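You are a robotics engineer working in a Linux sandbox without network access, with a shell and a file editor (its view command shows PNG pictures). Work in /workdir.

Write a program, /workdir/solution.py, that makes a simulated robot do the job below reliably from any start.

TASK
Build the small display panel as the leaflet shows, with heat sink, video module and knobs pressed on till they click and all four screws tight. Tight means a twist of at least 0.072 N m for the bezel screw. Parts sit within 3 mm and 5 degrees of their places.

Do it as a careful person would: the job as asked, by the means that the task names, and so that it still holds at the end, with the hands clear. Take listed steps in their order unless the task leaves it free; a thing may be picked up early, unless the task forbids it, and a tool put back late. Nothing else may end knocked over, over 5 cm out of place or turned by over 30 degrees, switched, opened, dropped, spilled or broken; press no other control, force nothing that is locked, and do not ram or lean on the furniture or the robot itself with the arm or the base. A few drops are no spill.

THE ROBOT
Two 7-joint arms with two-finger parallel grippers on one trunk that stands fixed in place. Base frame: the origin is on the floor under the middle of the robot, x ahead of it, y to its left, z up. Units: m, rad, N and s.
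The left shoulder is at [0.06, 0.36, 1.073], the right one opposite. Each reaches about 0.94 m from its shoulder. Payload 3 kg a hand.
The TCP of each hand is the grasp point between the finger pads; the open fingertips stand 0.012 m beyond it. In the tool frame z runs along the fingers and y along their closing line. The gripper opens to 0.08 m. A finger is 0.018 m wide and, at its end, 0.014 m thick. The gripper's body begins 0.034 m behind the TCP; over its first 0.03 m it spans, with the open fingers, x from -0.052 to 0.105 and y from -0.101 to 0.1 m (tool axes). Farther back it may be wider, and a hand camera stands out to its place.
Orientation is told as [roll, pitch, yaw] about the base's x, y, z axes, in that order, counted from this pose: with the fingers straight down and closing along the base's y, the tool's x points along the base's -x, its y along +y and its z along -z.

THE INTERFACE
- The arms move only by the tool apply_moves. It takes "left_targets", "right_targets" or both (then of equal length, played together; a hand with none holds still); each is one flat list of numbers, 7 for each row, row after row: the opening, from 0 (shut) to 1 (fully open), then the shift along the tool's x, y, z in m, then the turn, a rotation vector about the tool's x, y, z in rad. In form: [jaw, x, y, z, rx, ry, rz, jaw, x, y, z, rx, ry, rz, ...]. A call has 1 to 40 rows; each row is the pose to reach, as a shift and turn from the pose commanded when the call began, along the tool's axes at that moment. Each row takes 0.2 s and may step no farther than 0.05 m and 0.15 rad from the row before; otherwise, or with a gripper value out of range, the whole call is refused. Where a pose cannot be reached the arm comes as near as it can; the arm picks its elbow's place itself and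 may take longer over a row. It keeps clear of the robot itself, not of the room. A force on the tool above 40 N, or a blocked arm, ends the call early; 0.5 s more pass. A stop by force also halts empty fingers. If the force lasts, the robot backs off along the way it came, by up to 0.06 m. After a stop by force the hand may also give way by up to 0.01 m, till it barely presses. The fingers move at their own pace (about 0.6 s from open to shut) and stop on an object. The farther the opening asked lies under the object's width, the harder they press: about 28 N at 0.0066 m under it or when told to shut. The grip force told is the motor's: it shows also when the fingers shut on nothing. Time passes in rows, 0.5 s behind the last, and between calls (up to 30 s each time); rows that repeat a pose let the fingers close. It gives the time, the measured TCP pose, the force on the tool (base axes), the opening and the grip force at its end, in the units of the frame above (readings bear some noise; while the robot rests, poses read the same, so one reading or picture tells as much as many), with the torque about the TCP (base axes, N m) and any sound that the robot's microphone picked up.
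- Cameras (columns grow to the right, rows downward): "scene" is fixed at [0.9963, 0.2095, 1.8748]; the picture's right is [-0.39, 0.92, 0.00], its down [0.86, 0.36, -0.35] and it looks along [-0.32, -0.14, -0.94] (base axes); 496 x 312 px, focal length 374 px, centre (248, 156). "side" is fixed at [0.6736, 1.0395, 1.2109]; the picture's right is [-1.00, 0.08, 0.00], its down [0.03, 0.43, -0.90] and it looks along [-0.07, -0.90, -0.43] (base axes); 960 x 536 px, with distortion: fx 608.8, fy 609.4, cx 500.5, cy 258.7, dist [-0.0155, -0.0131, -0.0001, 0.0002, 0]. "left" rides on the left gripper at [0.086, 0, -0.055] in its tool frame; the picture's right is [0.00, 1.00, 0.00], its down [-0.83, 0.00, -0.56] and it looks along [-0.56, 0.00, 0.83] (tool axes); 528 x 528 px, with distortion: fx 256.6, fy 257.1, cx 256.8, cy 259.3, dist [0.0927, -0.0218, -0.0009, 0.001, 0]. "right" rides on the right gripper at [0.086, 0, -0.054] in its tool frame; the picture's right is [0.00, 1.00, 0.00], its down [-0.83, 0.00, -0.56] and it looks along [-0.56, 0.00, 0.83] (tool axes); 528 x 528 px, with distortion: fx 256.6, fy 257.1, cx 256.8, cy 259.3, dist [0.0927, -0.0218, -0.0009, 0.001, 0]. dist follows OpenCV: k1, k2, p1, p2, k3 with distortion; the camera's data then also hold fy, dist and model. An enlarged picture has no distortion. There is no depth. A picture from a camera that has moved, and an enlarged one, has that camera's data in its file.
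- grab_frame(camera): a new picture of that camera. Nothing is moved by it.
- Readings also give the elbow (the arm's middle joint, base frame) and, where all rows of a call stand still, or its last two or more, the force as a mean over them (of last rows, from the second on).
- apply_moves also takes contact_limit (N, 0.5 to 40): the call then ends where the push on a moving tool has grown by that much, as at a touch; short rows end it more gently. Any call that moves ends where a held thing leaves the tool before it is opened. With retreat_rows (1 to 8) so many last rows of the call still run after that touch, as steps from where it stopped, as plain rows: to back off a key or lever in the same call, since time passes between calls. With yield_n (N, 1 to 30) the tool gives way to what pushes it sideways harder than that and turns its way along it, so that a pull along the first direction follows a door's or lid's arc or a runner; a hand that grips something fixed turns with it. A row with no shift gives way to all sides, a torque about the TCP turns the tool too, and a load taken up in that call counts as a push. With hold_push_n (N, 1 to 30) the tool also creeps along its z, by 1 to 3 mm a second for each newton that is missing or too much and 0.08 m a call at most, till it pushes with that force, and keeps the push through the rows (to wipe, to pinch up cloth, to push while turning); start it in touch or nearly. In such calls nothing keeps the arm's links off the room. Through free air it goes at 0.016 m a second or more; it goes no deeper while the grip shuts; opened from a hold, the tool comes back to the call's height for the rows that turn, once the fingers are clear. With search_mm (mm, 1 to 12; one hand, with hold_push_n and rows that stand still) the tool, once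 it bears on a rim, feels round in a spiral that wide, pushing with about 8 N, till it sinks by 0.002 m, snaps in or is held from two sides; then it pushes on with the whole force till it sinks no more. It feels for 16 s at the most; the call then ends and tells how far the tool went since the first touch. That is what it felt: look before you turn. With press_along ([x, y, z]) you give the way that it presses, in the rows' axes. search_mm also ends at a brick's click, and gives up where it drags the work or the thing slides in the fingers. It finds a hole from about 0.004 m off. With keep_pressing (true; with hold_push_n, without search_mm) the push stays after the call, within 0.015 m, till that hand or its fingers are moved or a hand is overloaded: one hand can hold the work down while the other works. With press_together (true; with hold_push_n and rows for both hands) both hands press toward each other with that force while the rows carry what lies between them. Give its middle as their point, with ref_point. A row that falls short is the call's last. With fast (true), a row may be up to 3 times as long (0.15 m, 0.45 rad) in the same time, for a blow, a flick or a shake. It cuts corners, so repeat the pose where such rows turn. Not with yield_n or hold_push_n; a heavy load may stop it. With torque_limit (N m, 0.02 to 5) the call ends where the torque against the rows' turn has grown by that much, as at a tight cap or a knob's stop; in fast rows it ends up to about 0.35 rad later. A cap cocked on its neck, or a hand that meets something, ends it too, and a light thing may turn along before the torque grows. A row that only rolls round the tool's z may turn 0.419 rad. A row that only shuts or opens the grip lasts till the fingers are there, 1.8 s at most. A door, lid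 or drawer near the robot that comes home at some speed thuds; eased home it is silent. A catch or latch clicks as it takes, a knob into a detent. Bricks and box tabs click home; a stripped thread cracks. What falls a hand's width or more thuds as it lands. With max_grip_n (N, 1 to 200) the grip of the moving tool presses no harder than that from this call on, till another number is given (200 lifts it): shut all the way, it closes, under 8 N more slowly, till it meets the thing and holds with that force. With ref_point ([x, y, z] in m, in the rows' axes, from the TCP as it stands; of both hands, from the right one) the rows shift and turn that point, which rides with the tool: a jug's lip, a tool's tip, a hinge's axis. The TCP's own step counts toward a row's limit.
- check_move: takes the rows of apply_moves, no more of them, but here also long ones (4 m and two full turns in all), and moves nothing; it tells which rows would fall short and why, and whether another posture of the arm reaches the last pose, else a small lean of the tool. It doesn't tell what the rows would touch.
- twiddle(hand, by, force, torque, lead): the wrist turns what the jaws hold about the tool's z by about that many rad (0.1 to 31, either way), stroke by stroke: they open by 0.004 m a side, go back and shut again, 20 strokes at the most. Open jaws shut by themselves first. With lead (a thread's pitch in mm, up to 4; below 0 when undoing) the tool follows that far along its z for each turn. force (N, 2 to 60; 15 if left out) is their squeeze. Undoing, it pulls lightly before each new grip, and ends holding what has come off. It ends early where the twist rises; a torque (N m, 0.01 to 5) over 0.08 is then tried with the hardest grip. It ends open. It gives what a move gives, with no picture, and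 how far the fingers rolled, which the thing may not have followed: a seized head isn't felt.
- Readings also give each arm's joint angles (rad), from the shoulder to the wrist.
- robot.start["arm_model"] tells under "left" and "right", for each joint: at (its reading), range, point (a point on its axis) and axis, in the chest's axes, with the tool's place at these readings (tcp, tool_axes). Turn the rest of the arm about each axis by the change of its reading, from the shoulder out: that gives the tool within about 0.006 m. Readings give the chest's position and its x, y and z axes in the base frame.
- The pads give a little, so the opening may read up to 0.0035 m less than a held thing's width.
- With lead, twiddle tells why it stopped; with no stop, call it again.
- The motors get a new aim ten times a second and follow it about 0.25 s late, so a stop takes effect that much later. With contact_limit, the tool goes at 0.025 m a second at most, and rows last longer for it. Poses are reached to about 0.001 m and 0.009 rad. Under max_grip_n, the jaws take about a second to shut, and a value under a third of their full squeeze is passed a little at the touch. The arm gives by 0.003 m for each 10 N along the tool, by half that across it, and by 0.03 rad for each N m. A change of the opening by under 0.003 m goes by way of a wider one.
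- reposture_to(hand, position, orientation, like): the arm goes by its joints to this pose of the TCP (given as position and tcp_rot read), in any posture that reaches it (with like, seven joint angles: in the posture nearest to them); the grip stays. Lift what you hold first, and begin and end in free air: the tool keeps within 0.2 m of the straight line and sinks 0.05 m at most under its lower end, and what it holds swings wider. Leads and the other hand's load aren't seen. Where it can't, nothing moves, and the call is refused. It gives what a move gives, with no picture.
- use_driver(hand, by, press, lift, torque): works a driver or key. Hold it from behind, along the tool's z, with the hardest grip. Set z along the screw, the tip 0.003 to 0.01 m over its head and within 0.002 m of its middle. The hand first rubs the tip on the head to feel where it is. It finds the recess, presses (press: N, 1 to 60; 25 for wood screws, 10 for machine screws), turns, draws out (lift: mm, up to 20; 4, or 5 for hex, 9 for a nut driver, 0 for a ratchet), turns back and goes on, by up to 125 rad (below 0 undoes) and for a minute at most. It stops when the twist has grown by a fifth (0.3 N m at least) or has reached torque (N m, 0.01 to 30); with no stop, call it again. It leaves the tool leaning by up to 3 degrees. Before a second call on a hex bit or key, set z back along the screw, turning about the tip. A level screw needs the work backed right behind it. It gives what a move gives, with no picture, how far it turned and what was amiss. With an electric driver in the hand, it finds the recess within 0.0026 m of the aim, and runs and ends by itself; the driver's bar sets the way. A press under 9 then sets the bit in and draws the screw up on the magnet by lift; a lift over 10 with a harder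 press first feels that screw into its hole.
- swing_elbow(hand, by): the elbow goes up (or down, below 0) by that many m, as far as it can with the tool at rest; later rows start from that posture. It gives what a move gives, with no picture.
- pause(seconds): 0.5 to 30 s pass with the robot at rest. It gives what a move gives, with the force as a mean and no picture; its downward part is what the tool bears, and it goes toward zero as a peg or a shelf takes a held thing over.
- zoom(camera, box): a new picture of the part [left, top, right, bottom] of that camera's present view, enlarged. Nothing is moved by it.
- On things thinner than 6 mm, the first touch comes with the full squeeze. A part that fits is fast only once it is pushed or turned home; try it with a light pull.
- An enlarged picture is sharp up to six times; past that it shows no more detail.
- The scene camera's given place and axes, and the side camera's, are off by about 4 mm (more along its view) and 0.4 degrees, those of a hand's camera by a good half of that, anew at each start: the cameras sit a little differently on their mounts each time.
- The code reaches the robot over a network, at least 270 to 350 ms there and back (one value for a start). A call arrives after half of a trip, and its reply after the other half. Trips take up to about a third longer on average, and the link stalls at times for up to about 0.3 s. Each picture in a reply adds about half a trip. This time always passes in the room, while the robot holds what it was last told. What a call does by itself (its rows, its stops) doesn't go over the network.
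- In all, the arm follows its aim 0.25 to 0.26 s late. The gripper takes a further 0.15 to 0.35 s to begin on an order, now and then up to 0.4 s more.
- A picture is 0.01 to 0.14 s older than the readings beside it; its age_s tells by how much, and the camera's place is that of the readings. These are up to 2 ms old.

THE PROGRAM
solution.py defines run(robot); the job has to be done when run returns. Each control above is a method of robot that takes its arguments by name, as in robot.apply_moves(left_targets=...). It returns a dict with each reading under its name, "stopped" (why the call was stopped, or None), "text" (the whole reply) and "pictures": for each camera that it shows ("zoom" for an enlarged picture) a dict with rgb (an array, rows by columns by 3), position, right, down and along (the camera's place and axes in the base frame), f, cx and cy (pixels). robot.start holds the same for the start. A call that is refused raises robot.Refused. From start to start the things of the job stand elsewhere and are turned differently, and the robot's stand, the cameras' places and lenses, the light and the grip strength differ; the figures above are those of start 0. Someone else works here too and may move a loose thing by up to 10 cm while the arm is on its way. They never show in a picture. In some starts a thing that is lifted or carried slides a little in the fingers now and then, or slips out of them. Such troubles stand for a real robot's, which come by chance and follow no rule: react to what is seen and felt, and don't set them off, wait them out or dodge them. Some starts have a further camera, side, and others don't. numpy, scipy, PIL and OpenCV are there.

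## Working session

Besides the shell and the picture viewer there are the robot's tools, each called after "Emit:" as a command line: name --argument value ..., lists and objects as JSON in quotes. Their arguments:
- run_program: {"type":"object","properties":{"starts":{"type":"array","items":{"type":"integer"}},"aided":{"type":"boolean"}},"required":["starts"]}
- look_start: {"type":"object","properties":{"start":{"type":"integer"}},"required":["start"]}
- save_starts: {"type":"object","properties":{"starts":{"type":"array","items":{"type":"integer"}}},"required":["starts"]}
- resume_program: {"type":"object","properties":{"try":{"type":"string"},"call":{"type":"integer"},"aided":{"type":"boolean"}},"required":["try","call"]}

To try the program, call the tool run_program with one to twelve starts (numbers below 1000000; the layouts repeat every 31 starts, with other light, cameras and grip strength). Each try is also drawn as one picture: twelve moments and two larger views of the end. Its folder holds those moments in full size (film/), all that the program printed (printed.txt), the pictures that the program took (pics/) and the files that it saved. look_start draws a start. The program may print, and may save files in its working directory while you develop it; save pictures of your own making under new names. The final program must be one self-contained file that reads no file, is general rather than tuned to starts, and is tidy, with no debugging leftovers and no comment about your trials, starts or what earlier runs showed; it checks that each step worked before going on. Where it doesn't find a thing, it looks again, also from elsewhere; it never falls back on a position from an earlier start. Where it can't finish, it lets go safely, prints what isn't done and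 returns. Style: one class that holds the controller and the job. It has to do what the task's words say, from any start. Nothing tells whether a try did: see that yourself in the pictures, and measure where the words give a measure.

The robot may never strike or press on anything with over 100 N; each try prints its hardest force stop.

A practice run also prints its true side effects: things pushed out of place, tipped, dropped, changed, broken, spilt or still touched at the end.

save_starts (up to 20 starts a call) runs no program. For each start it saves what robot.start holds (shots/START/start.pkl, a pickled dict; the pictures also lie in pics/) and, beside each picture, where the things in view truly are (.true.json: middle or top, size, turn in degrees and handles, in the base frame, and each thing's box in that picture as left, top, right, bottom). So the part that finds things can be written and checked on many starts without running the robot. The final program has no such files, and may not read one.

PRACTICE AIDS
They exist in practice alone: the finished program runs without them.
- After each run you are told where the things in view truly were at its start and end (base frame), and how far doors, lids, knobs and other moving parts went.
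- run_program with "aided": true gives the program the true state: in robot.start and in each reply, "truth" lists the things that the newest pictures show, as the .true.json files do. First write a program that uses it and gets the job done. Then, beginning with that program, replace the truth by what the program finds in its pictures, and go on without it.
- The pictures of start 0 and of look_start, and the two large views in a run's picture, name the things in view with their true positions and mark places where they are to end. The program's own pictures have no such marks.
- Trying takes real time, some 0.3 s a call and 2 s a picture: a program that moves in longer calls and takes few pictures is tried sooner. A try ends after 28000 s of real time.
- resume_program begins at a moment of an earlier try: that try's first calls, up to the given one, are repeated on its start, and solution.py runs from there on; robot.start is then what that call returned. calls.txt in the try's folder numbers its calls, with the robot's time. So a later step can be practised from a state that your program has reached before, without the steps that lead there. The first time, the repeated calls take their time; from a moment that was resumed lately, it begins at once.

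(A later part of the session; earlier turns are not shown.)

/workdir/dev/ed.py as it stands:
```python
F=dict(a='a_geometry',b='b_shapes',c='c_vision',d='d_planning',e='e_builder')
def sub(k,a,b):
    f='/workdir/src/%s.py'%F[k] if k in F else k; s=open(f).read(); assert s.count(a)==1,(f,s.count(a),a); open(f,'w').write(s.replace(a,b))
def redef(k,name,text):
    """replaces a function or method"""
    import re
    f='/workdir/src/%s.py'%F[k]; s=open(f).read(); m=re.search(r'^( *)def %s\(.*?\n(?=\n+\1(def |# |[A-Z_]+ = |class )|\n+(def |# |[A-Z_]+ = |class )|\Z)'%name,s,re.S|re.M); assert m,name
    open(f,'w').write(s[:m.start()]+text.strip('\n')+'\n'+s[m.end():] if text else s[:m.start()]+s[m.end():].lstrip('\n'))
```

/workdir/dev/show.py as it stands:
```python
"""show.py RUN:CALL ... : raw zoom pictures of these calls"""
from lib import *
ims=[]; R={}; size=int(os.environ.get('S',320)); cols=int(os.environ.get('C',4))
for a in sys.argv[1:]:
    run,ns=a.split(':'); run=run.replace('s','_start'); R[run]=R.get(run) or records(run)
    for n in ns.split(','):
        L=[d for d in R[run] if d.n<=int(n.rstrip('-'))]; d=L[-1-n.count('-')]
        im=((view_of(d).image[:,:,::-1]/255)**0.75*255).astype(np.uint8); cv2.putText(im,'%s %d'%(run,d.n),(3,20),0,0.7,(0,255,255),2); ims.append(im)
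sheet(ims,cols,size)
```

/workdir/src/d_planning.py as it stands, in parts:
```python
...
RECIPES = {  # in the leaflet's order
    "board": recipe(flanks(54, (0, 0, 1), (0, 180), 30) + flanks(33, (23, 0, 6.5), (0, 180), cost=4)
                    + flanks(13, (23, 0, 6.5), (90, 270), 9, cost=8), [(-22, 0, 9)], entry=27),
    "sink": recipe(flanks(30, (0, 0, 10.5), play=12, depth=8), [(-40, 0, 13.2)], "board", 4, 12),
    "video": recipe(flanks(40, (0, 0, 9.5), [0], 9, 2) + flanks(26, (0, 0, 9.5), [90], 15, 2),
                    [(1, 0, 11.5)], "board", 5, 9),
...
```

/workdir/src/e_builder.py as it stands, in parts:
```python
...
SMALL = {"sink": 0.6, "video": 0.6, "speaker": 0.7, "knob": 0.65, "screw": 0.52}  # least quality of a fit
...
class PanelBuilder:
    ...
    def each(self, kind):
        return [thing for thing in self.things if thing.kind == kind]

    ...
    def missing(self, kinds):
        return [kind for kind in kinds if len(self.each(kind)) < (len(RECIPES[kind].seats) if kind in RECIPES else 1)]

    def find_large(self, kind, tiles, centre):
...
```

Emit:
run_program --starts '[33,35,37,39,40,41,42,43,78,79,62,63]' --aided true

```text
start 33: the program ran to its end; ended at 1500 s after 805 calls; force stops 0; side effects: none; picture: runs/039_start33/film.png
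truly, at the start (base frame, m): main board middle [0.56, 0.25, 0.758], turned -96.0 degrees; round speaker middle [0.511, -0.254, 0.747], turned 87.0 degrees; display module middle [0.639, 0.242, 0.758], turned -96.0 degrees; panel bezel middle [0.803, 0.295, 0.762], turned -100.0 degrees; heat sink middle [0.577, -0.22, 0.746], turned -115.0 degrees; video module middle [0.512, -0.546, 0.747], turned -161.0 degrees; bezel screw middle [0.52, -0.069, 0.748], turned 70.0 degrees; bezel screw middle [0.536, -0.148, 0.748], turned 48.0 degrees; bezel screw middle [0.592, -0.093, 0.748], turned 96.0 degrees; bezel screw middle [0.481, -0.385, 0.748], turned 177.0 degrees; control knob middle [0.666, -0.299, 0.76], turned -18.0 degrees; control knob middle [0.716, -0.531, 0.749], turned -173.0 degrees; display rest middle [0.599, 0.246, 0.746], turned -96.0 degrees; small parts board middle [0.605, -0.39, 0.745], turned -90.0 degrees; panel housing middle [0.695, -0.06, 0.784], turned -90.0 degrees; electric cross screwdriver middle [0.831, -0.341, 0.899], turned -75.0 degrees
truly, at the end (base frame, m): main board middle [0.695, -0.038, 0.768], turned -90.0 degrees; round speaker middle [0.696, -0.111, 0.765], turned 105.0 degrees; display module middle [0.695, -0.06, 0.789], turned -90.0 degrees; panel bezel middle [0.695, -0.06, 0.797], turned -90.0 degrees; heat sink middle [0.695, -0.02, 0.774], turned -90.0 degrees; video module middle [0.695, -0.061, 0.772], turned -90.0 degrees; bezel screw middle [0.654, 0.049, 0.801], turned 76.0 degrees; bezel screw middle [0.737, -0.169, 0.801], turned 53.0 degrees; bezel screw middle [0.738, 0.049, 0.801], turned -130.0 degrees; bezel screw middle [0.653, -0.169, 0.801], turned -160.0 degrees; control knob middle [0.696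, 0.038, 0.811], turned -88.0 degrees; control knob middle [0.695, -0.158, 0.811], turned -135.0 degrees; small parts board middle [0.605, -0.39, 0.745], turned -90.0 degrees; electric cross screwdriver middle [0.831, -0.341, 0.899], turned -75.0 degrees; way bar (green end pushed in: it drives in; red: o middle [0.826, -0.342, 0.848], slid to 0.005 (shut -0.005, open 0.005); cross screwdriver middle [0.736, -0.338, 0.755], turned -89.0 degrees
truly, parts that move: way bar (green end pushed in: it drives in; red: o slides from -5 (shut) to 5 (open) mm: 5 at the start, 5 to 5 on the way, 5 at the end; electric cross screwdriver shaft turns from 0 (shut) to 360 (open) degrees: 0 at the start, 0 to 0 on the way, 0 at the end
0 {'display': 1, 'speaker': 1, 'screw': 2}
205 Setback: the speaker slipped out of the fingers
238 Setback: the display slipped out of the fingers
298 Setback: the screw slipped out of the fingers
321 Setback: the screw slipped out of the fingers
340 Setback: the screw is not where it was
566 Setback: the knob slipped out of the fingers
695 Setback: the knob slipped out of the fingers
805 The panel is built.
805 END pictures 272 real 3395 cpu 525

start 35: the program ran to its end; ended at 1166 s after 591 calls; force stops 0; side effects: none; picture: runs/039_start35/film.png
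truly, at the start (base frame, m): main board middle [0.628, 0.363, 0.758], turned -91.0 degrees; round speaker middle [0.552, -0.465, 0.747], turned 169.0 degrees; display module middle [0.708, 0.361, 0.758], turned -91.0 degrees; panel bezel middle [0.85, 0.314, 0.762], turned -87.0 degrees; heat sink middle [0.865, -0.038, 0.746], turned -167.0 degrees; video module middle [0.619, -0.124, 0.747], turned -140.0 degrees; bezel screw middle [0.546, -0.166, 0.748], turned 114.0 degrees; bezel screw middle [0.572, -0.105, 0.748], turned 83.0 degrees; bezel screw middle [0.815, -0.493, 0.748], turned 45.0 degrees; bezel screw middle [0.538, -0.07, 0.748], turned -116.0 degrees; control knob middle [0.544, -0.309, 0.749], turned -84.0 degrees; control knob middle [0.699, -0.407, 0.76], turned -16.0 degrees; panel housing middle [0.745, -0.01, 0.784], turned -90.0 degrees; small parts board middle [0.655, -0.34, 0.745], turned -90.0 degrees; display rest middle [0.668, 0.362, 0.746], turned -91.0 degrees; cross screwdriver middle [0.831, -0.284, 0.755], turned -99.0 degrees
truly, at the end (base frame, m): main board middle [0.745, 0.013, 0.768], turned -90.0 degrees; round speaker middle [0.745, -0.061, 0.765], turned -146.0 degrees; display module middle [0.745, -0.01, 0.789], turned -90.0 degrees; panel bezel middle [0.745, -0.01, 0.797], turned -90.0 degrees; heat sink middle [0.745, 0.031, 0.774], turned -90.0 degrees; video module middle [0.745, -0.01, 0.772], turned -90.0 degrees; bezel screw middle [0.703, -0.118, 0.801], turned 112.0 degrees; bezel screw middle [0.787, -0.118, 0.801], turned 88.0 degrees; bezel screw middle [0.703, 0.1, 0.801], turned 81.0 degrees; bezel screw middle [0.787, 0.1, 0.801], turned -113.0 degrees; control knob middle [0.745, -0.107,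 0.811], turned -73.0 degrees; control knob middle [0.745, 0.089, 0.811], turned 6.0 degrees; display rest middle [0.668, 0.362, 0.746], turned -91.0 degrees; small parts board middle [0.655, -0.34, 0.745], turned -90.0 degrees
truly, parts that move: way bar (green end pushed in: it drives in; red: o slides from -5 (shut) to 5 (open) mm: 5 at the start, 5 to 5 on the way, 5 at the end; electric cross screwdriver shaft turns from 0 (shut) to 360 (open) degrees: 0 at the start, 0 to 0 on the way, 0 at the end
0 {'sink': 1, 'knob': 1, 'screw': 2}
135 Setback: the sink slipped out of the fingers
380 Setback: the screw slipped out of the fingers
402 Setback: the screw slipped out of the fingers
513 Setback: the knob slipped out of the fingers
591 The panel is built.
591 END pictures 163 real 2200 cpu 255

start 37: the program ran to its end; ended at 1686 s after 741 calls; force stops 0; side effects: none; picture: runs/039_start37/film.png
truly, at the start (base frame, m): main board middle [0.618, 0.405, 0.758], turned -92.0 degrees; round speaker middle [0.621, 0.026, 0.747], turned 40.0 degrees; display module middle [0.698, 0.402, 0.758], turned -92.0 degrees; panel bezel middle [0.837, 0.467, 0.762], turned -87.0 degrees; heat sink middle [0.856, -0.091, 0.746], turned 136.0 degrees; video module middle [0.613, -0.047, 0.747], turned 108.0 degrees; bezel screw middle [0.574, -0.105, 0.748], turned 145.0 degrees; bezel screw middle [0.73, -0.424, 0.748], turned -131.0 degrees; bezel screw middle [0.663, -0.467, 0.748], turned -21.0 degrees; bezel screw middle [0.764, -0.284, 0.748], turned 92.0 degrees; control knob middle [0.895, 0.086, 0.749], turned -35.0 degrees; control knob middle [0.733, -0.115, 0.749], turned 166.0 degrees; display rest middle [0.658, 0.403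, 0.746], turned -92.0 degrees; small parts board middle [0.655, -0.24, 0.745], turned -90.0 degrees; panel housing middle [0.745, 0.09, 0.784], turned -90.0 degrees; bezel rest middle [0.837, 0.467, 0.749], turned -87.0 degrees
truly, at the end (base frame, m): main board middle [0.745, 0.113, 0.768], turned -90.0 degrees; round speaker middle [0.745, 0.04, 0.765], turned -13.0 degrees; display module middle [0.745, 0.091, 0.789], turned -90.0 degrees; panel bezel middle [0.745, 0.091, 0.797], turned -90.0 degrees; heat sink middle [0.745, 0.131, 0.774], turned 90.0 degrees; video module middle [0.745, 0.09, 0.772], turned 90.0 degrees; bezel screw middle [0.787, 0.2, 0.801], turned 10.0 degrees; bezel screw middle [0.788, -0.018, 0.801], turned -118.0 degrees; bezel screw middle [0.704, -0.018, 0.801], turned 35.0 degrees; control knob middle [0.746, -0.007, 0.811], turned 54.0 degrees; control knob middle [0.745, 0.189, 0.811], turned -166.0 degrees; display rest middle [0.658, 0.403, 0.746], turned -92.0 degrees; bezel rest middle [0.837, 0.467, 0.749], turned -87.0 degrees; small parts board middle [0.655, -0.24, 0.745], turned -90.0 degrees
truly, parts that move: way bar (green end pushed in: it drives in; red: o slides from -5 (shut) to 5 (open) mm: 5 at the start, 5 to 5 on the way, 5 at the end; electric cross screwdriver shaft turns from 0 (shut) to 360 (open) degrees: 0 at the start, 0 to 0 on the way, 0 at the end
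0 {'knob': 1, 'board': 1, 'screw': 2}
101 Setback: the board slipped out of the fingers
153 Setback: the sink slipped out of the fingers
365 Setback: the screw slipped out of the fingers
396 Setback: the screw slipped out of the fingers
571 Setback: the screw is not where it was
639 Setback: the knob slipped out of the fingers
741 The panel is built.
741 END pictures 195 real 4802 cpu 1067

start 39: the program ran to its end; ended at 1385 s after 760 calls; force stops 0; side effects: none; picture: runs/039_start39/film.png
truly, at the start (base frame, m): main board middle [0.543, 0.364, 0.758], turned -92.0 degrees; round speaker middle [0.495, -0.298, 0.747], turned 13.0 degrees; display module middle [0.623, 0.361, 0.758], turned -92.0 degrees; panel bezel middle [0.745, 0.331, 0.762], turned -92.0 degrees; heat sink middle [0.571, -0.104, 0.746], turned -25.0 degrees; video module middle [0.788, -0.128, 0.747], turned 157.0 degrees; bezel screw middle [0.59, 0.025, 0.748], turned 109.0 degrees; bezel screw middle [0.535, 0.008, 0.748], turned 61.0 degrees; bezel screw middle [0.499, -0.077, 0.748], turned 174.0 degrees; bezel screw middle [0.734, -0.463, 0.748], turned 33.0 degrees; control knob middle [0.639, -0.437, 0.749], turned -48.0 degrees; control knob middle [0.518, -0.132, 0.749], turned -180.0 degrees; small parts board middle [0.6, -0.281, 0.745], turned -87.0 degrees; electric cross screwdriver middle [0.814, -0.308, 0.899], turned -83.0 degrees; way bar (green end pushed in: it drives in; red: o middle [0.809, -0.308, 0.848], slid to 0.005 (shut -0.005, open 0.005); display rest middle [0.583, 0.362, 0.746], turned -92.0 degrees
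truly, at the end (base frame, m): main board middle [0.696, 0.062, 0.768], turned -90.0 degrees; round speaker middle [0.696, -0.011, 0.765], turned 67.0 degrees; display module middle [0.696, 0.039, 0.789], turned -90.0 degrees; panel bezel middle [0.696, 0.039, 0.797], turned -90.0 degrees; heat sink middle [0.696, 0.08, 0.774], turned 0.0 degrees; video module middle [0.696, 0.039, 0.772], turned -90.0 degrees; bezel screw middle [0.738, -0.069, 0.801], turned 178.0 degrees; bezel screw middle [0.737, 0.149, 0.801], turned 102.0 degrees; bezel screw middle [0.654, -0.069, 0.801], turned -146.0 degrees; bezel screw middle [0.653, 0.149, 0.801], turned 86.0 degrees; control knob middle [0.695, 0.138, 0.811], turned -19.0 degrees; control knob middle [0.696, -0.058, 0.811], turned 180.0 degrees; electric cross screwdriver middle [0.814, -0.308, 0.899], turned -83.0 degrees; display rest middle [0.583, 0.362, 0.746], turned -92.0 degrees; way bar (green end pushed in: it drives in; red: o middle [0.809, -0.308, 0.848], slid to 0.005 (shut -0.005, open 0.005); bezel rest middle [0.745, 0.331, 0.749], turned -92.0 degrees
truly, parts that move: way bar (green end pushed in: it drives in; red: o slides from -5 (shut) to 5 (open) mm: 5 at the start, 5 to 5 on the way, 5 at the end; electric cross screwdriver shaft turns from 0 (shut) to 360 (open) degrees: 0 at the start, 0 to 0 on the way, 0 at the end
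0 {'video': 1, 'bezel': 1, 'screw': 2}
173 Setback: the video slipped out of the fingers
283 Setback: the display slipped out of the fingers
354 Setback: the screw slipped out of the fingers
610 Setback: the screw slipped out of the fingers
760 The panel is built.
760 END pictures 231 real 2928 cpu 408

start 40: the program ran to its end; ended at 1771 s after 762 calls; force stops 0; side effects: none; picture: runs/039_start40/film.png
truly, at the start (base frame, m): main board middle [0.508, 0.35, 0.758], turned -87.0 degrees; round speaker middle [0.446, -0.28, 0.747], turned -78.0 degrees; display module middle [0.588, 0.355, 0.758], turned -87.0 degrees; panel bezel middle [0.733, 0.306, 0.762], turned -81.0 degrees; heat sink middle [0.488, -0.524, 0.746], turned -106.0 degrees; video module middle [0.703, -0.539, 0.747], turned -74.0 degrees; bezel screw middle [0.755, -0.106, 0.748], turned 29.0 degrees; bezel screw middle [0.455, -0.402, 0.748], turned 100.0 degrees; bezel screw middle [0.451, -0.349, 0.748], turned 66.0 degrees; bezel screw middle [0.447, -0.469, 0.748], turned -52.0 degrees; control knob middle [0.482, -0.173, 0.749], turned -83.0 degrees; control knob middle [0.505, -0.257, 0.76], turned 172.0 degrees; electric cross screwdriver middle [0.782, -0.187, 0.899], turned -90.0 degrees; way bar (green end pushed in: it drives in; red: o middle [0.777, -0.187, 0.848], slid to 0.005 (shut -0.005, open 0.005); display rest middle [0.548, 0.352, 0.746], turned -87.0 degrees; small parts board middle [0.561, -0.341, 0.745], turned -89.0 degrees
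truly, at the end (base frame, m): main board middle [0.646, 0.013, 0.768], turned -90.0 degrees; round speaker middle [0.645, -0.061, 0.765], turned -45.0 degrees; display module middle [0.646, -0.01, 0.789], turned -90.0 degrees; panel bezel middle [0.646, -0.01, 0.797], turned -90.0 degrees; heat sink middle [0.646, 0.031, 0.774], turned 0.0 degrees; video module middle [0.646, -0.01, 0.772], turned -90.0 degrees; bezel screw middle [0.687, 0.099, 0.801], turned 100.0 degrees; bezel screw middle [0.604, -0.119, 0.801], turned 106.0 degrees; bezel screw middle [0.603, 0.099, 0.801], turned 51.0 degrees; bezel screw middle [0.688, -0.119, 0.801], turned 4.0 degrees; control knob middle [0.646, -0.108, 0.811], turned -77.0 degrees; control knob middle [0.645, 0.088, 0.811], turned -155.0 degrees; display rest middle [0.548, 0.352, 0.746], turned -87.0 degrees; small parts board middle [0.561, -0.341, 0.745], turned -89.0 degrees; cross screwdriver middle [0.706, -0.323, 0.755], turned -93.0 degrees; bezel rest middle [0.733, 0.306, 0.749], turned -81.0 degrees
truly, parts that move: way bar (green end pushed in: it drives in; red: o slides from -5 (shut) to 5 (open) mm: 5 at the start, 5 to 5 on the way, 5 at the end; electric cross screwdriver shaft turns from 0 (shut) to 360 (open) degrees: 0 at the start, 0 to 0 on the way, 0 at the end
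0 {'bezel': 1, 'knob': 1, 'screw': 2}
284 Setback: the fingers met something at the screw
328 Setback: the screw slipped out of the fingers
349 Setback: the screw slipped out of the fingers
407 Setback: the screw is not where it was
439 Setback: the screw is not to be got at
470 Setback: the screw is not where it was
559 Setback: the screw is not where it was
586 Setback: the screw is not to be got at
718 Setback: the knob slipped out of the fingers
762 The panel is built.
762 END pictures 201 real 6822 cpu 2661

start 41: the program ran to its end; ended at 2138 s after 1047 calls; force stops 0; side effects: none; picture: runs/039_start41/film.png
truly, at the start (base frame, m): main board middle [0.646, 0.499, 0.758], turned -89.0 degrees; round speaker middle [0.604, -0.257, 0.747], turned -14.0 degrees; display module middle [0.726, 0.5, 0.758], turned -89.0 degrees; panel bezel middle [0.888, 0.424, 0.762], turned -101.0 degrees; heat sink middle [0.635, -0.009, 0.746], turned -100.0 degrees; video module middle [0.716, -0.073, 0.749], turned -90.0 degrees; bezel screw middle [0.585, -0.059, 0.748], turned 17.0 degrees; bezel screw middle [0.604, -0.353, 0.748], turned 42.0 degrees; bezel screw middle [0.597, -0.166, 0.748], turned -32.0 degrees; bezel screw middle [0.684, 0.095, 0.748], turned -164.0 degrees; control knob middle [0.649, 0.164, 0.749], turned -132.0 degrees; control knob middle [0.887, -0.339, 0.749], turned 95.0 degrees; electric cross screwdriver middle [0.918, -0.06, 0.899], turned -89.0 degrees; small parts board middle [0.705, -0.19, 0.745], turned -90.0 degrees; display rest middle [0.686, 0.5, 0.746], turned -89.0 degrees; way bar (green end pushed in: it drives in; red: o middle [0.913, -0.06, 0.848], slid to 0.005 (shut -0.005, open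 0.005)
truly, at the end (base frame, m): main board middle [0.795, 0.163, 0.768], turned -90.0 degrees; round speaker middle [0.795, 0.089, 0.765], turned -81.0 degrees; display module middle [0.795, 0.14, 0.789], turned -90.0 degrees; panel bezel middle [0.795, 0.141, 0.797], turned -90.0 degrees; heat sink middle [0.795, 0.181, 0.774], turned -90.0 degrees; video module middle [0.795, 0.14, 0.772], turned -90.0 degrees; bezel screw middle [0.752, 0.249, 0.801], turned -34.0 degrees; bezel screw middle [0.754, 0.031, 0.801], turned 67.0 degrees; bezel screw middle [0.838, 0.032, 0.801], turned -22.0 degrees; bezel screw middle [0.836, 0.25, 0.801], turned 165.0 degrees; control knob middle [0.794, 0.239, 0.811], turned -136.0 degrees; control knob middle [0.796, 0.043, 0.811], turned 120.0 degrees; display rest middle [0.686, 0.5, 0.746], turned -89.0 degrees; bezel rest middle [0.888, 0.424, 0.749], turned -101.0 degrees
truly, parts that move: way bar (green end pushed in: it drives in; red: o slides from -5 (shut) to 5 (open) mm: 5 at the start, 5 to 5 on the way, 5 at the end; electric cross screwdriver shaft turns from 0 (shut) to 360 (open) degrees: 0 at the start, 0 to 0 on the way, 0 at the end
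0 {'sink': 1, 'knob': 1, 'screw': 2}
116 Setback: the sink slipped out of the fingers
189 Setback: the sink is not where it was
318 Setback: the speaker slipped out of the fingers
489 Setback: the screw slipped out of the fingers
552 Setback: the screw slipped out of the fingers
664 Setback: the screw is not where it was
933 Setback: the knob slipped out of the fingers
1047 The panel is built.
1047 END pictures 338 real 4911 cpu 935

start 42: the program ran to its end; ended at 3957 s after 1892 calls; force stops 0; side effects: none; picture: runs/039_start42/film.png
truly, at the start (base frame, m): main board middle [0.61, 0.429, 0.758], turned -97.0 degrees; round speaker middle [0.544, -0.138, 0.747], turned -15.0 degrees; display module middle [0.689, 0.42, 0.758], turned -97.0 degrees; panel bezel middle [0.878, 0.455, 0.762], turned -109.0 degrees; heat sink middle [0.567, -0.237, 0.754], turned -7.0 degrees; video module middle [0.635, -0.038, 0.747], turned 36.0 degrees; bezel screw middle [0.537, -0.029, 0.748], turned 102.0 degrees; bezel screw middle [0.852, -0.086, 0.748], turned -122.0 degrees; bezel screw middle [0.648, 0.148, 0.743], turned -70.0 degrees; bezel screw middle [0.856, -0.359, 0.748], turned -179.0 degrees; control knob middle [0.572, -0.067, 0.749], turned -169.0 degrees; control knob middle [0.649, -0.384, 0.749], turned 79.0 degrees; small parts board middle [0.655, -0.24, 0.745], turned -90.0 degrees; electric cross screwdriver middle [0.86, -0.191, 0.899], turned -78.0 degrees; way bar (green end pushed in: it drives in; red: o middle [0.856, -0.191, 0.848], slid to 0.005 (shut -0.005, open 0.005); cross screwdriver middle [0.776, -0.237, 0.755], turned -89.0 degrees
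truly, at the end (base frame, m): main board middle [0.745, 0.112, 0.768], turned -90.0 degrees; round speaker middle [0.745, 0.039, 0.765], turned 34.0 degrees; display module middle [0.745, 0.09, 0.789], turned -90.0 degrees; panel bezel middle [0.745, 0.09, 0.797], turned -90.0 degrees; heat sink middle [0.745, 0.13, 0.774], turned -90.0 degrees; video module middle [0.745, 0.089, 0.772], turned 90.0 degrees; bezel screw middle [0.788, 0.199, 0.801], turned 130.0 degrees; bezel screw middle [0.911, -0.134, 0.743], turned -126.0 degrees; bezel screw middle [0.703, -0.019, 0.801], turned -177.0 degrees; bezel screw middle [0.787, -0.019, 0.801], turned -116.0 degrees; control knob middle [0.745, -0.008, 0.811], turned -171.0 degrees; control knob middle [0.745, 0.188, 0.811], turned 65.0 degrees; display rest middle [0.649, 0.425, 0.746], turned -97.0 degrees; bezel rest middle [0.878, 0.455, 0.749], turned -109.0 degrees; small parts board middle [0.655, -0.24, 0.745], turned -90.0 degrees
truly, parts that move: way bar (green end pushed in: it drives in; red: o slides from -5 (shut) to 5 (open) mm: 5 at the start, 5 to 5 on the way, 5 at the end; electric cross screwdriver shaft turns from 0 (shut) to 360 (open) degrees: 0 at the start, 0 to 0 on the way, 0 at the end
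0 {'bezel': 1, 'board': 1, 'screw': 2}
98 Setback: the board slipped out of the fingers
289 Setback: the bezel slipped out of the fingers
334 Setback: the screw has moved
341 Setback: the screw is not where it was
608 Setback: the screw slipped out of the fingers
638 Setback: the screw slipped out of the fingers
685 Setback: the fingers met something at the screw
721 Setback: the screw is not to be got at
940 Setback: the screw is not to be got at
1157 Setback: the screw is not to be got at
1270 Setback: the screw is not to be got at
1470 Setback: the screw is not to be got at
1581 Setback: the screw is not to be got at
1590 Setback: the screw is not to be got at
1599 Setback: the screw is not to be got at
1608 Setback: the screw is not to be got at
1794 Setback: the screw is not to be got at
1803 Setback: the screw is not to be got at
1812 Setback: the screw is not to be got at
1812 GAVE UP ('screw',)
1892 The panel is built.
1892 END pictures 636 real 6728 cpu 1479

start 43: the program ran to its end; ended at 1717 s after 868 calls; force stops 0; side effects: none; picture: runs/039_start43/film.png
truly, at the start (base frame, m): main board middle [0.65, 0.324, 0.758], turned -91.0 degrees; round speaker middle [0.622, -0.139, 0.747], turned 87.0 degrees; display module middle [0.73, 0.323, 0.758], turned -91.0 degrees; panel bezel middle [0.859, 0.349, 0.762], turned -85.0 degrees; heat sink middle [0.624, -0.075, 0.746], turned 68.0 degrees; video module middle [0.616, -0.24, 0.748], turned -176.0 degrees; bezel screw middle [0.723, -0.437, 0.748], turned 24.0 degrees; bezel screw middle [0.812, -0.302, 0.748], turned -121.0 degrees; bezel screw middle [0.591, -0.189, 0.748], turned 159.0 degrees; bezel screw middle [0.627, -0.427, 0.748], turned -26.0 degrees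; control knob middle [0.875, -0.158, 0.749], turned -50.0 degrees; control knob middle [0.667, -0.496, 0.749], turned 142.0 degrees; display rest middle [0.69, 0.324, 0.746], turned -91.0 degrees; small parts board middle [0.705, -0.29, 0.745], turned -90.0 degrees; panel housing middle [0.795, 0.04, 0.784], turned -90.0 degrees; bezel rest middle [0.859, 0.349, 0.749], turned -85.0 degrees
truly, at the end (base frame, m): main board middle [0.796, 0.063, 0.768], turned -90.0 degrees; round speaker middle [0.796, -0.01, 0.765], turned 92.0 degrees; display module middle [0.795, 0.041, 0.789], turned -90.0 degrees; panel bezel middle [0.796, 0.041, 0.797], turned -90.0 degrees; heat sink middle [0.796, 0.081, 0.774], turned 90.0 degrees; video module middle [0.796, 0.04, 0.772], turned -91.0 degrees; bezel screw middle [0.753, -0.068, 0.801], turned -134.0 degrees; bezel screw middle [0.837, -0.068, 0.801], turned -117.0 degrees; bezel screw middle [0.838, 0.15, 0.801], turned -151.0 degrees; bezel screw middle [0.754, 0.15, 0.801], turned -31.0 degrees; control knob middle [0.795, -0.057, 0.811], turned -40.0 degrees; control knob middle [0.795, 0.139, 0.811], turned -153.0 degrees; display rest middle [0.69, 0.324, 0.746], turned -91.0 degrees; small parts board middle [0.705, -0.29, 0.745], turned -90.0 degrees; bezel rest middle [0.859, 0.349, 0.749], turned -85.0 degrees
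truly, parts that move: way bar (green end pushed in: it drives in; red: o slides from -5 (shut) to 5 (open) mm: 5 at the start, 5 to 5 on the way, 5 at the end; electric cross screwdriver shaft turns from 0 (shut) to 360 (open) degrees: 0 at the start, 0 to 0 on the way, 0 at the end
0 {'display': 1, 'sink': 1, 'screw': 2}
301 Setback: the display slipped out of the fingers
438 Setback: the screw slipped out of the fingers
459 Setback: the screw slipped out of the fingers
731 Setback: the screw is not where it was
868 The panel is built.
868 END pictures 275 real 3921 cpu 644

start 78: the program ran to its end; ended at 3108 s after 1473 calls; force stops 0; side effects: dp screw0 on the floor; picture: runs/039_start78/film.png
truly, at the start (base frame, m): main board middle [0.627, 0.288, 0.758], turned -91.0 degrees; round speaker middle [0.627, -0.488, 0.747], turned -152.0 degrees; display module middle [0.707, 0.286, 0.758], turned -91.0 degrees; panel bezel middle [0.825, 0.36, 0.762], turned -89.0 degrees; heat sink middle [0.549, -0.395, 0.746], turned 117.0 degrees; video module middle [0.568, -0.087, 0.747], turned 171.0 degrees; bezel screw middle [0.597, -0.043, 0.748], turned -154.0 degrees; bezel screw middle [0.551, -0.145, 0.748], turned -153.0 degrees; bezel screw middle [0.758, -0.537, 0.748], turned 158.0 degrees; bezel screw middle [0.647, -0.063, 0.748], turned -59.0 degrees; control knob middle [0.867, 0.068, 0.749], turned 147.0 degrees; control knob middle [0.638, -0.43, 0.76], turned -69.0 degrees; display rest middle [0.667, 0.287, 0.746], turned -91.0 degrees; bezel rest middle [0.825, 0.36, 0.749], turned -89.0 degrees; panel housing middle [0.745, -0.01, 0.784], turned -90.0 degrees; small parts board middle [0.655, -0.34, 0.745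], turned -90.0 degrees
truly, at the end (base frame, m): main board middle [0.745, 0.013, 0.768], turned -90.0 degrees; round speaker middle [0.744, -0.061, 0.765], turned -106.0 degrees; display module middle [0.746, -0.009, 0.789], turned -90.0 degrees; panel bezel middle [0.745, -0.009, 0.797], turned -90.0 degrees; heat sink middle [0.745, 0.031, 0.774], turned 180.0 degrees; video module middle [0.745, -0.01, 0.772], turned -90.0 degrees; bezel screw middle [0.006, -0.311, 0.003], turned 70.0 degrees; bezel screw middle [0.787, -0.118, 0.801], turned -164.0 degrees; bezel screw middle [0.584, -0.158, 0.743], turned 51.0 degrees; bezel screw middle [0.703, -0.118, 0.801], turned 177.0 degrees; control knob middle [0.745, 0.089, 0.811], turned 49.0 degrees; control knob middle [0.745, -0.107, 0.811], turned -51.0 degrees; small parts board middle [0.655, -0.34, 0.745], turned -90.0 degrees; cross screwdriver middle [0.773, -0.388, 0.755], turned -86.0 degrees; display rest middle [0.667, 0.287, 0.746], turned -91.0 degrees; electric cross screwdriver middle [0.913, -0.328, 0.899], turned -110.0 degrees
truly, parts that move: way bar (green end pushed in: it drives in; red: o slides from -5 (shut) to 5 (open) mm: 5 at the start, 5 to 5 on the way, 5 at the end; electric cross screwdriver shaft turns from 0 (shut) to 360 (open) degrees: 0 at the start, 0 to 0 on the way, 0 at the end
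0 {'bezel': 1, 'board': 1, 'screw': 2}
139 Setback: the board slipped out of the fingers
337 Setback: the bezel slipped out of the fingers
403 Setback: the screw is not where it was
661 Setback: the screw slipped out of the fingers
685 Setback: the screw slipped out of the fingers
981 Setback: the screw is not to be got at
1192 Setback: the fingers met something at the screw
1397 GAVE UP ('screw',)
1473 The panel is built.
1473 END pictures 500 real 6738 cpu 1877

start 79: the program ran to its end; ended at 2146 s after 1257 calls; force stops 0; side effects: none; picture: runs/039_start79/film.png
truly, at the start (base frame, m): main board middle [0.542, 0.455, 0.758], turned -95.0 degrees; round speaker middle [0.682, -0.391, 0.747], turned 107.0 degrees; display module middle [0.622, 0.448, 0.758], turned -95.0 degrees; panel bezel middle [0.781, 0.379, 0.762], turned -86.0 degrees; heat sink middle [0.541, -0.002, 0.746], turned 64.0 degrees; video module middle [0.655, -0.107, 0.747], turned 170.0 degrees; bezel screw middle [0.501, -0.258, 0.748], turned 150.0 degrees; bezel screw middle [0.599, -0.004, 0.748], turned 101.0 degrees; bezel screw middle [0.561, -0.443, 0.748], turned -49.0 degrees; bezel screw middle [0.591, -0.398, 0.748], turned 11.0 degrees; control knob middle [0.563, -0.083, 0.749], turned 92.0 degrees; control knob middle [0.489, -0.388, 0.749], turned -38.0 degrees; small parts board middle [0.605, -0.24, 0.745], turned -90.0 degrees; display rest middle [0.582, 0.452, 0.746], turned -95.0 degrees; electric cross screwdriver middle [0.834, -0.234, 0.899], turned -103.0 degrees; bezel rest middle [0.781, 0.379, 0.749], turned -86.0 degrees
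truly, at the end (base frame, m): main board middle [0.695, 0.112, 0.768], turned -90.0 degrees; round speaker middle [0.695, 0.039, 0.765], turned 146.0 degrees; display module middle [0.695, 0.09, 0.789], turned -90.0 degrees; panel bezel middle [0.695, 0.09, 0.797], turned -90.0 degrees; heat sink middle [0.695, 0.13, 0.774], turned 90.0 degrees; video module middle [0.695, 0.089, 0.772], turned 90.0 degrees; bezel screw middle [0.653, 0.199, 0.801], turned 59.0 degrees; bezel screw middle [0.737, 0.199, 0.801], turned -115.0 degrees; bezel screw middle [0.653, -0.019, 0.801], turned -14.0 degrees; bezel screw middle [0.737, -0.019, 0.801], turned 65.0 degrees; control knob middle [0.563, -0.083, 0.749], turned 92.0 degrees; control knob middle [0.489, -0.388, 0.749], turned -38.0 degrees; display rest middle [0.582, 0.452, 0.746], turned -95.0 degrees; bezel rest middle [0.781, 0.379, 0.749], turned -86.0 degrees; electric cross screwdriver middle [0.835, -0.236, 0.899], turned -103.0 degrees; small parts board middle [0.605, -0.24, 0.745], turned -90.0 degrees
truly, parts that move: way bar (green end pushed in: it drives in; red: o slides from -5 (shut) to 5 (open) mm: 5 at the start, 5 to 5 on the way, 5 at the end; electric cross screwdriver shaft turns from 0 (shut) to 360 (open) degrees: 0 at the start, 0 to 0 on the way, 0 at the end
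0 {'driver': 1, 'speaker': 1, 'screw': 2}
294 Setback: the screw is not where it was
452 Setback: the screw slipped out of the fingers
745 Setback: the screw slipped out of the fingers
941 Setback: the driver slipped out of the fingers
975 Setback: no loose driver is to be seen
1003 Setback: no loose driver is to be seen
1031 Setback: no loose driver is to be seen
1059 Setback: no loose driver is to be seen
1087 Setback: no loose driver is to be seen
1115 Setback: no loose driver is to be seen
1143 Setback: no loose driver is to be seen
1171 Setback: no loose driver is to be seen
1199 Setback: no loose driver is to be seen
1227 Setback: no loose driver is to be seen
1255 Setback: no loose driver is to be seen
1255 GAVE UP 
1257 Not done: tighten screw 1, tighten screw 2, tighten screw 3, tighten screw 4, put the driver back, fit knob 1, fit knob 2
1257 END pictures 421 real 3995 cpu 608

start 62: the program ran to its end; ended at 1066 s after 587 calls; force stops 0; side effects: none; picture: runs/039_start62/film.png
truly, at the start (base frame, m): main board middle [0.611, 0.381, 0.758], turned -98.0 degrees; round speaker middle [0.551, -0.069, 0.747], turned -165.0 degrees; display module middle [0.69, 0.371, 0.758], turned -98.0 degrees; panel bezel middle [0.83, 0.459, 0.762], turned -84.0 degrees; heat sink middle [0.561, -0.269, 0.752], turned -49.0 degrees; video module middle [0.631, -0.03, 0.747], turned -123.0 degrees; bezel screw middle [0.701, -0.425, 0.748], turned -65.0 degrees; bezel screw middle [0.557, 0.061, 0.748], turned 27.0 degrees; bezel screw middle [0.73, -0.394, 0.748], turned -153.0 degrees; bezel screw middle [0.554, -0.379, 0.748], turned 143.0 degrees; control knob middle [0.693, -0.285, 0.76], turned 97.0 degrees; control knob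 middle [0.628, -0.463, 0.749], turned -59.0 degrees; display rest middle [0.65, 0.376, 0.746], turned -98.0 degrees; electric cross screwdriver middle [0.864, -0.252, 0.899], turned -71.0 degrees; way bar (green end pushed in: it drives in; red: o middle [0.859, -0.253, 0.848], slid to 0.005 (shut -0.005, open 0.005); panel housing middle [0.745, 0.09, 0.784], turned -90.0 degrees
truly, at the end (base frame, m): main board middle [0.745, 0.111, 0.768], turned -90.0 degrees; round speaker middle [0.745, 0.038, 0.765], turned -154.0 degrees; display module middle [0.746, 0.089, 0.789], turned -90.0 degrees; panel bezel middle [0.746, 0.089, 0.797], turned -90.0 degrees; heat sink middle [0.745, 0.129, 0.774], turned -90.0 degrees; video module middle [0.745, 0.088, 0.772], turned -90.0 degrees; bezel screw middle [0.703, 0.199, 0.801], turned -59.0 degrees; bezel screw middle [0.787, 0.199, 0.801], turned 98.0 degrees; bezel screw middle [0.787, -0.019, 0.801], turned -97.0 degrees; bezel screw middle [0.703, -0.019, 0.801], turned 166.0 degrees; control knob middle [0.745, -0.008, 0.811], turned 119.0 degrees; control knob middle [0.745, 0.188, 0.811], turned -49.0 degrees; display rest middle [0.65, 0.376, 0.746], turned -98.0 degrees; bezel rest middle [0.83, 0.459, 0.749], turned -84.0 degrees; electric cross screwdriver middle [0.864, -0.252, 0.899], turned -71.0 degrees; way bar (green end pushed in: it drives in; red: o middle [0.859, -0.253, 0.848], slid to 0.005 (shut -0.005, open 0.005)
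truly, parts that move: way bar (green end pushed in: it drives in; red: o slides from -5 (shut) to 5 (open) mm: 5 at the start, 5 to 5 on the way, 5 at the end; electric cross screwdriver shaft turns from 0 (shut) to 360 (open) degrees: 0 at the start, 0 to 0 on the way, 0 at the end
0 {'bezel': 1, 'board': 1, 'screw': 2}
103 Setback: the board slipped out of the fingers
298 Setback: the bezel slipped out of the fingers
343 Setback: the screw slipped out of the fingers
379 Setback: the screw slipped out of the fingers
587 The panel is built.
587 END pictures 161 real 1913 cpu 209

start 63: the program ran to its end; ended at 1888 s after 1002 calls; force stops 0; side effects: none; picture: runs/039_start63/film.png
truly, at the start (base frame, m): main board middle [0.597, 0.409, 0.758], turned -89.0 degrees; round speaker middle [0.674, -0.082, 0.747], turned -19.0 degrees; display module middle [0.677, 0.41, 0.758], turned -89.0 degrees; panel bezel middle [0.818, 0.398, 0.762], turned -100.0 degrees; heat sink middle [0.607, 0.062, 0.746], turned 113.0 degrees; video module middle [0.639, -0.442, 0.747], turned 77.0 degrees; bezel screw middle [0.541, -0.187, 0.748], turned 76.0 degrees; bezel screw middle [0.65, 0.045, 0.748], turned -165.0 degrees; bezel screw middle [0.549, -0.007, 0.748], turned 162.0 degrees; bezel screw middle [0.678, -0.379, 0.748], turned -24.0 degrees; control knob middle [0.604, -0.222, 0.76], turned -43.0 degrees; control knob middle [0.614, -0.043, 0.749], turned 24.0 degrees; display rest middle [0.637, 0.409, 0.746], turned -89.0 degrees; small parts board middle [0.655, -0.24, 0.745], turned -90.0 degrees; electric cross screwdriver middle [0.92, -0.207, 0.899], turned -82.0 degrees; panel housing middle [0.745, 0.09, 0.784],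 turned -90.0 degrees
truly, at the end (base frame, m): main board middle [0.745, 0.112, 0.768], turned -90.0 degrees; round speaker middle [0.745, 0.038, 0.765], turned 18.0 degrees; display module middle [0.745, 0.089, 0.789], turned -91.0 degrees; panel bezel middle [0.745, 0.089, 0.797], turned -90.0 degrees; heat sink middle [0.745, 0.13, 0.774], turned 89.0 degrees; video module middle [0.745, 0.089, 0.772], turned 90.0 degrees; bezel screw middle [0.787, -0.019, 0.801], turned 28.0 degrees; bezel screw middle [0.703, 0.199, 0.801], turned -151.0 degrees; bezel screw middle [0.787, 0.199, 0.801], turned -163.0 degrees; bezel screw middle [0.703, -0.019, 0.801], turned -5.0 degrees; control knob middle [0.745, -0.008, 0.811], turned -20.0 degrees; control knob middle [0.745, 0.188, 0.811], turned 66.0 degrees; display rest middle [0.637, 0.409, 0.746], turned -89.0 degrees; bezel rest middle [0.818, 0.398, 0.749], turned -100.0 degrees; small parts board middle [0.655, -0.24, 0.745], turned -90.0 degrees
truly, parts that move: way bar (green end pushed in: it drives in; red: o slides from -5 (shut) to 5 (open) mm: 5 at the start, 5 to 5 on the way, 5 at the end; electric cross screwdriver shaft turns from 0 (shut) to 360 (open) degrees: 0 at the start, 0 to 0 on the way, 0 at the end
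0 {'speaker': 1, 'knob': 1, 'screw': 2}
118 Setback: the sink has moved
122 Setback: the sink is not where it was
248 Setback: the speaker slipped out of the fingers
323 Setback: the screw is not to be got at
481 Setback: the screw slipped out of the fingers
507 Setback: the screw slipped out of the fingers
1002 The panel is built.
1002 END pictures 362 real 4454 cpu 808
```

```bash
cd /workdir; dev/lg 039_start79 925 980; echo; dev/lg 039_start79 280 760 | grep -v -E 'identify nothing|plan screw|gauge' | cut -c1-130 | head -90
```

```text
 925 1684 gauge bezel left q0.94 e7.9 (695.3 89.5 754.0 y-89.9 t0.0) 
 925 1684 install ('screw', '=========', 'saved 925') cpu 6
 934 1704 look driver right ok q0.98 e8.2 rel (323.9 138.3 -8.3 y167.2 t0.3) T-err [ -0.3   0.1 -43.5] tilt 0 foot 832 
 934 1704 plan driver right w42 cost 1.9 grip 40 pick [38.9 -9.  23.4] 
 939 1712    .mv right 4 z 950.1 F [-0.5 -0.5 -0.3] w 62.2   
 940 1718 close_on w 42.2 hover q0.95 e4.9 off [0.05 0.03 0.10|-0.1 -0.1 -0.3] 
 941 1718 INJECTED driver w 0.0
 941 1718    .mv right z 1034.6 F [-0.3  1.  -0.6] w 0.0  the held thing left the tool 
 941 1722 !! tighten the driver slipped out of the fingers
 947 1730 look driver right ok q0.97 e8.1 rel (324.5 137.0 -8.9 y167.2 t1.0) T-err [ -0.3   0.7 -44.1] tilt 1 foot 832 
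 947 1730 hunt driver -> screw (653.2 198.4 790.7 y-10.2 t0.4) 
 975 1769 survey ([], 'saved 975') 
 975 1769 !! tighten no loose driver is to be seen

 280  516    .mv left 3 z 806.1 F [ 0.2 -0.4 -0.2] w 33.6  r24 touch 
 282  525 install ('bezel', '', 'saved 282') 
 288  532 look bezel left ok q0.93 e10.9 rel (-0.4 -0.6 39.6 y0.3 t0.2) T-err [-0.4  0.7 -0.5] tilt 0 foot 794 
 288  532 install ('bezel', '=========', 'saved 288') 
 294  542 look screw left NO q0.52 e1.7 rel (105.2 -101.5 -0.4 y96.6 t2.1) T-err [ -6.  -10.5  13.4] tilt 0 foot 740 
 294  542 !! install the screw is not where it was
 426  742 look screw left NO q0.53 e1.8 rel (88.0 -91.2 14.6 y40.4 t154.5) T-err [ 3.   3.8 13.5] tilt 0 foot 740 
 432  753 look screw left NO q0.89 e1.7 rel (67.7 18.2 61.2 y151.7 t153.8) T-err [116.1  23.7  60.1] tilt 0 foot 740 
 436  761 look screw left ok q0.76 e2.1 rel (68.6 -13.5 49.7 y-27.9 t122.5) T-err [76.5 22.8 51.5] tilt 0 foot 740 
 440  768 look screw left ok q0.73 e4.9 rel (94.0 -94.3 -12.9 y105.9 t0.8) T-err [1.4 0.8 0.9] tilt 0 foot 740 
 440  768 hunt screw -> screw (600.5 -3.2 741.0 y15.6 t0.8) cpu 82
 444  777 look screw left ok q0.78 e4.2 rel (94.5 -97.3 -13.4 y98.2 t0.9) T-err [-1.4  0.4  0.4] tilt 0 foot 740 
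 448  784    .mv left 4 z 761.7 F [ 0.5 -0.2 -0.8] w 15.6   
 449  789 close_on w 8.2 hover q0.77 e4.0 off [-0.15 0.33 -0.34|0.1 0.2 -0.1] 
 452  791 INJECTED screw w 0.1
 452  791    .mv left z 835.7 F [-0.3  0.2  0.3] w 0.1  the held thing left the tool 
 452  795 !! install the screw slipped out of the fingers
 495  842 look screw left NO q0.64 e1.8 rel (70.7 12.2 43.7 y-87.0 t92.1) T-err [136.9  -9.7  54.4] tilt 78 foot 736 
 618 1012 look screw left NO q0.57 e0.7 rel (148.2 -2.3 3.7 y-163.3 t90.9) T-err [115.9 -94.6  14.5] tilt 78 foot 736 
 634 1068 look screw right NO q0.39 e0.0 rel (64.0 -82.5 62.2 y-161.6 t148.3) T-err [37.4 -5.2 66.4] tilt 78 foot 736 
 643 1088 look screw left NO q0.57 e1.1 rel (-68.1 -28.5 60.8 y31.4 t148.3) T-err [ 91.4 133.   65. ] tilt 78 foot 736 
 647 1096 look screw left NO q0.51 e0.3 rel (-66.6 15.8 57.7 y74.4 t119.8) T-err [134.6 134.5  64.8] tilt 78 foot 736 
 653 1108 look screw left ok q0.64 e1.8 rel (69.5 -12.6 49.1 y-32.5 t116.9) T-err [ 97.7 -10.5  56.5] tilt 78 foot 736 
 657 1116 look screw left ok q0.69 e2.1 rel (70.1 -12.8 48.3 y-31.8 t120.3) T-err [ 97.8 -11.2  55.3] tilt 78 foot 736 
 663 1127 look screw left NO q0.58 e1.3 rel (-65.4 -26.1 53.4 y38.4 t150.7) T-err [ 93.2 130.2  57.5] tilt 78 foot 736 
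 669 1139 look screw left NO q0.66 e1.1 rel (-90.2 4.0 47.3 y106.4 t63.4) T-err [118.1 157.6  61.8] tilt 78 foot 736 
 675 1152 look screw left NO q0.71 e0.0 rel (96.3 -0.1 61.1 y-89.9 t176.0) T-err [116.5 -35.5  64.2] tilt 78 foot 736 cpu 5
 681 1164 look screw left NO q0.50 e0.2 rel (-64.6 19.9 53.7 y20.6 t150.3) T-err [140.2 128.6  57.8] tilt 78 foot 736 cpu 5
 687 1176 look screw left NO q0.59 e1.2 rel (-27.6 -28.3 54.6 y36.3 t147.9) T-err [91.  92.8 58.9] tilt 78 foot 736 
 691 1185 look screw left NO q0.50 e0.2 rel (-12.5 21.3 55.0 y96.7 t103.9) T-err [139.2  66.1  64.1] tilt 78 foot 736 
 695 1194 look screw left NO q0.53 e0.5 rel (-48.1 -74.9 31.0 y-92.8 t87.0) T-err [ 34.7 110.1  42.4] tilt 78 foot 736 
 730 1243 identify screw q0.78 e2.7 (570.9 25.7 742.3 y-36.4 t77.6) 
 730 1243 survey ([], 'saved 730') 
 730 1243 hunt screw -> screw (570.9 25.7 742.3 y-36.4 t77.6) cpu 157
 736 1251 look screw right ok q0.76 e5.0 rel (348.7 -193.2 -13.6 y98.4 t1.6) T-err [-0.3  0.6  0.2] tilt 0 foot 740 
 740 1259    .mv right 4 z 761.7 F [-0.6 -0.3 -0.4] w 15.7   
 741 1264 close_on w 8.0 hover q0.80 e4.4 off [-0.11 0.42 -0.06|0.1 0.1 0.1] 
 745 1269 INJECTED screw w 0.0
 745 1269    .mv right z 836.5 F [0.4 0.1 1.6] w 0.0  the held thing left the tool 
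 745 1273 !! install the screw slipped out of the fingers
```

```bash
cd /workdir/dev; python3 - <<'EOF'
from ed import *
sub('e','''        return [kind for kind in kinds if len(self.each(kind)) < (len(RECIPES[kind].seats) if kind in RECIPES else 1)]
''','''        return [kind for kind in kinds if len(self.each(kind)) < (len(RECIPES[kind].seats) if kind in SMALL else 1)]
''')
EOF
cd ../runs; grep -B1 'not where it was' 039*/log.txt | grep look | sed 's/\/log.txt-//' | cut -c1-150
```

```text
039_start33 340  691 look screw right NO q0.45 e-0.2 rel (41.3 -108.1 -0.1 y102.9 t3.0) T-err [51.4 45.6 13.7] tilt 0 foot 740 cpu 5
039_start37 571 1269 look screw right NO q0.00 e-2.9 rel (163.5 -197.2 -4.3 y93.4 t152.4) T-err [-31.1 -24.1  -5.2] tilt 180 foot 740 
039_start40 407  837 look screw right NO q0.74 e1.7 rel (166.9 41.2 0.8 y-58.2 t81.5) T-err [ -8.4 -40.8  -1. ] tilt 78 foot 750 
039_start40 470 1017 look screw right NO q0.66 e1.7 rel (160.2 28.1 0.5 y48.4 t78.5) T-err [ -9.7 -29.1  -5.9] tilt 180 foot 754 
039_start40 559 1268 look screw right NO q0.64 e1.7 rel (185.7 -6.3 2.1 y71.8 t79.3) T-err [-21.8 -15.7   0.6] tilt 78 foot 750 
039_start41 189  414 look sink left NO q0.50 e0.2 rel (-35.7 -39.0 12.1 y179.4 t177.6) T-err [  6.2  60.5 -13.4] tilt 90 foot 758 cpu 16
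039_start41 664 1439 look screw right NO q0.59 e1.6 rel (140.1 -179.8 -12.2 y-124.8 t90.9) T-err [-0.6 -0.7 -1.3] tilt 78 foot 736 
039_start42 341  710 look screw right NO q0.00 e-4.4 rel (176.5 107.0 -14.6 y114.3 t2.1) T-err [-58.6  47.1   4.3] tilt 78 foot 736 
039_start43 731 1407 look screw right NO q0.62 e1.4 rel (380.4 -107.7 11.4 y-85.5 t178.9) T-err [-26.   -1.8   3.6] tilt 78 foot 747 
039_start63 122  213 look sink left NO q0.02 e0.0 rel (27.5 -138.4 -14.5 y113.4 t0.2) T-err [ 32.2 -85.    0. ] tilt 0 foot 740 cpu 20
039_start78 403  897 look screw right NO q0.42 e-0.7 rel (65.9 -135.7 -14.8 y110.4 t1.8) T-err [ 18.7 -29.1   4.1] tilt 78 foot 736 
039_start79 294  542 look screw left NO q0.52 e1.7 rel (105.2 -101.5 -0.4 y96.6 t2.1) T-err [ -6.  -10.5  13.4] tilt 0 foot 740 
```

```bash
cd /workdir/dev; S=300 C=5 python3 show.py 039s33:340-,340 039s37:571-,571 039s40:407-,407,470-,470,559-,559 039s41:664-,664 039s43:731-,731 039s78:403-,403 039s79:294-,294 039s42:334,341
```

```text
(no output)
```

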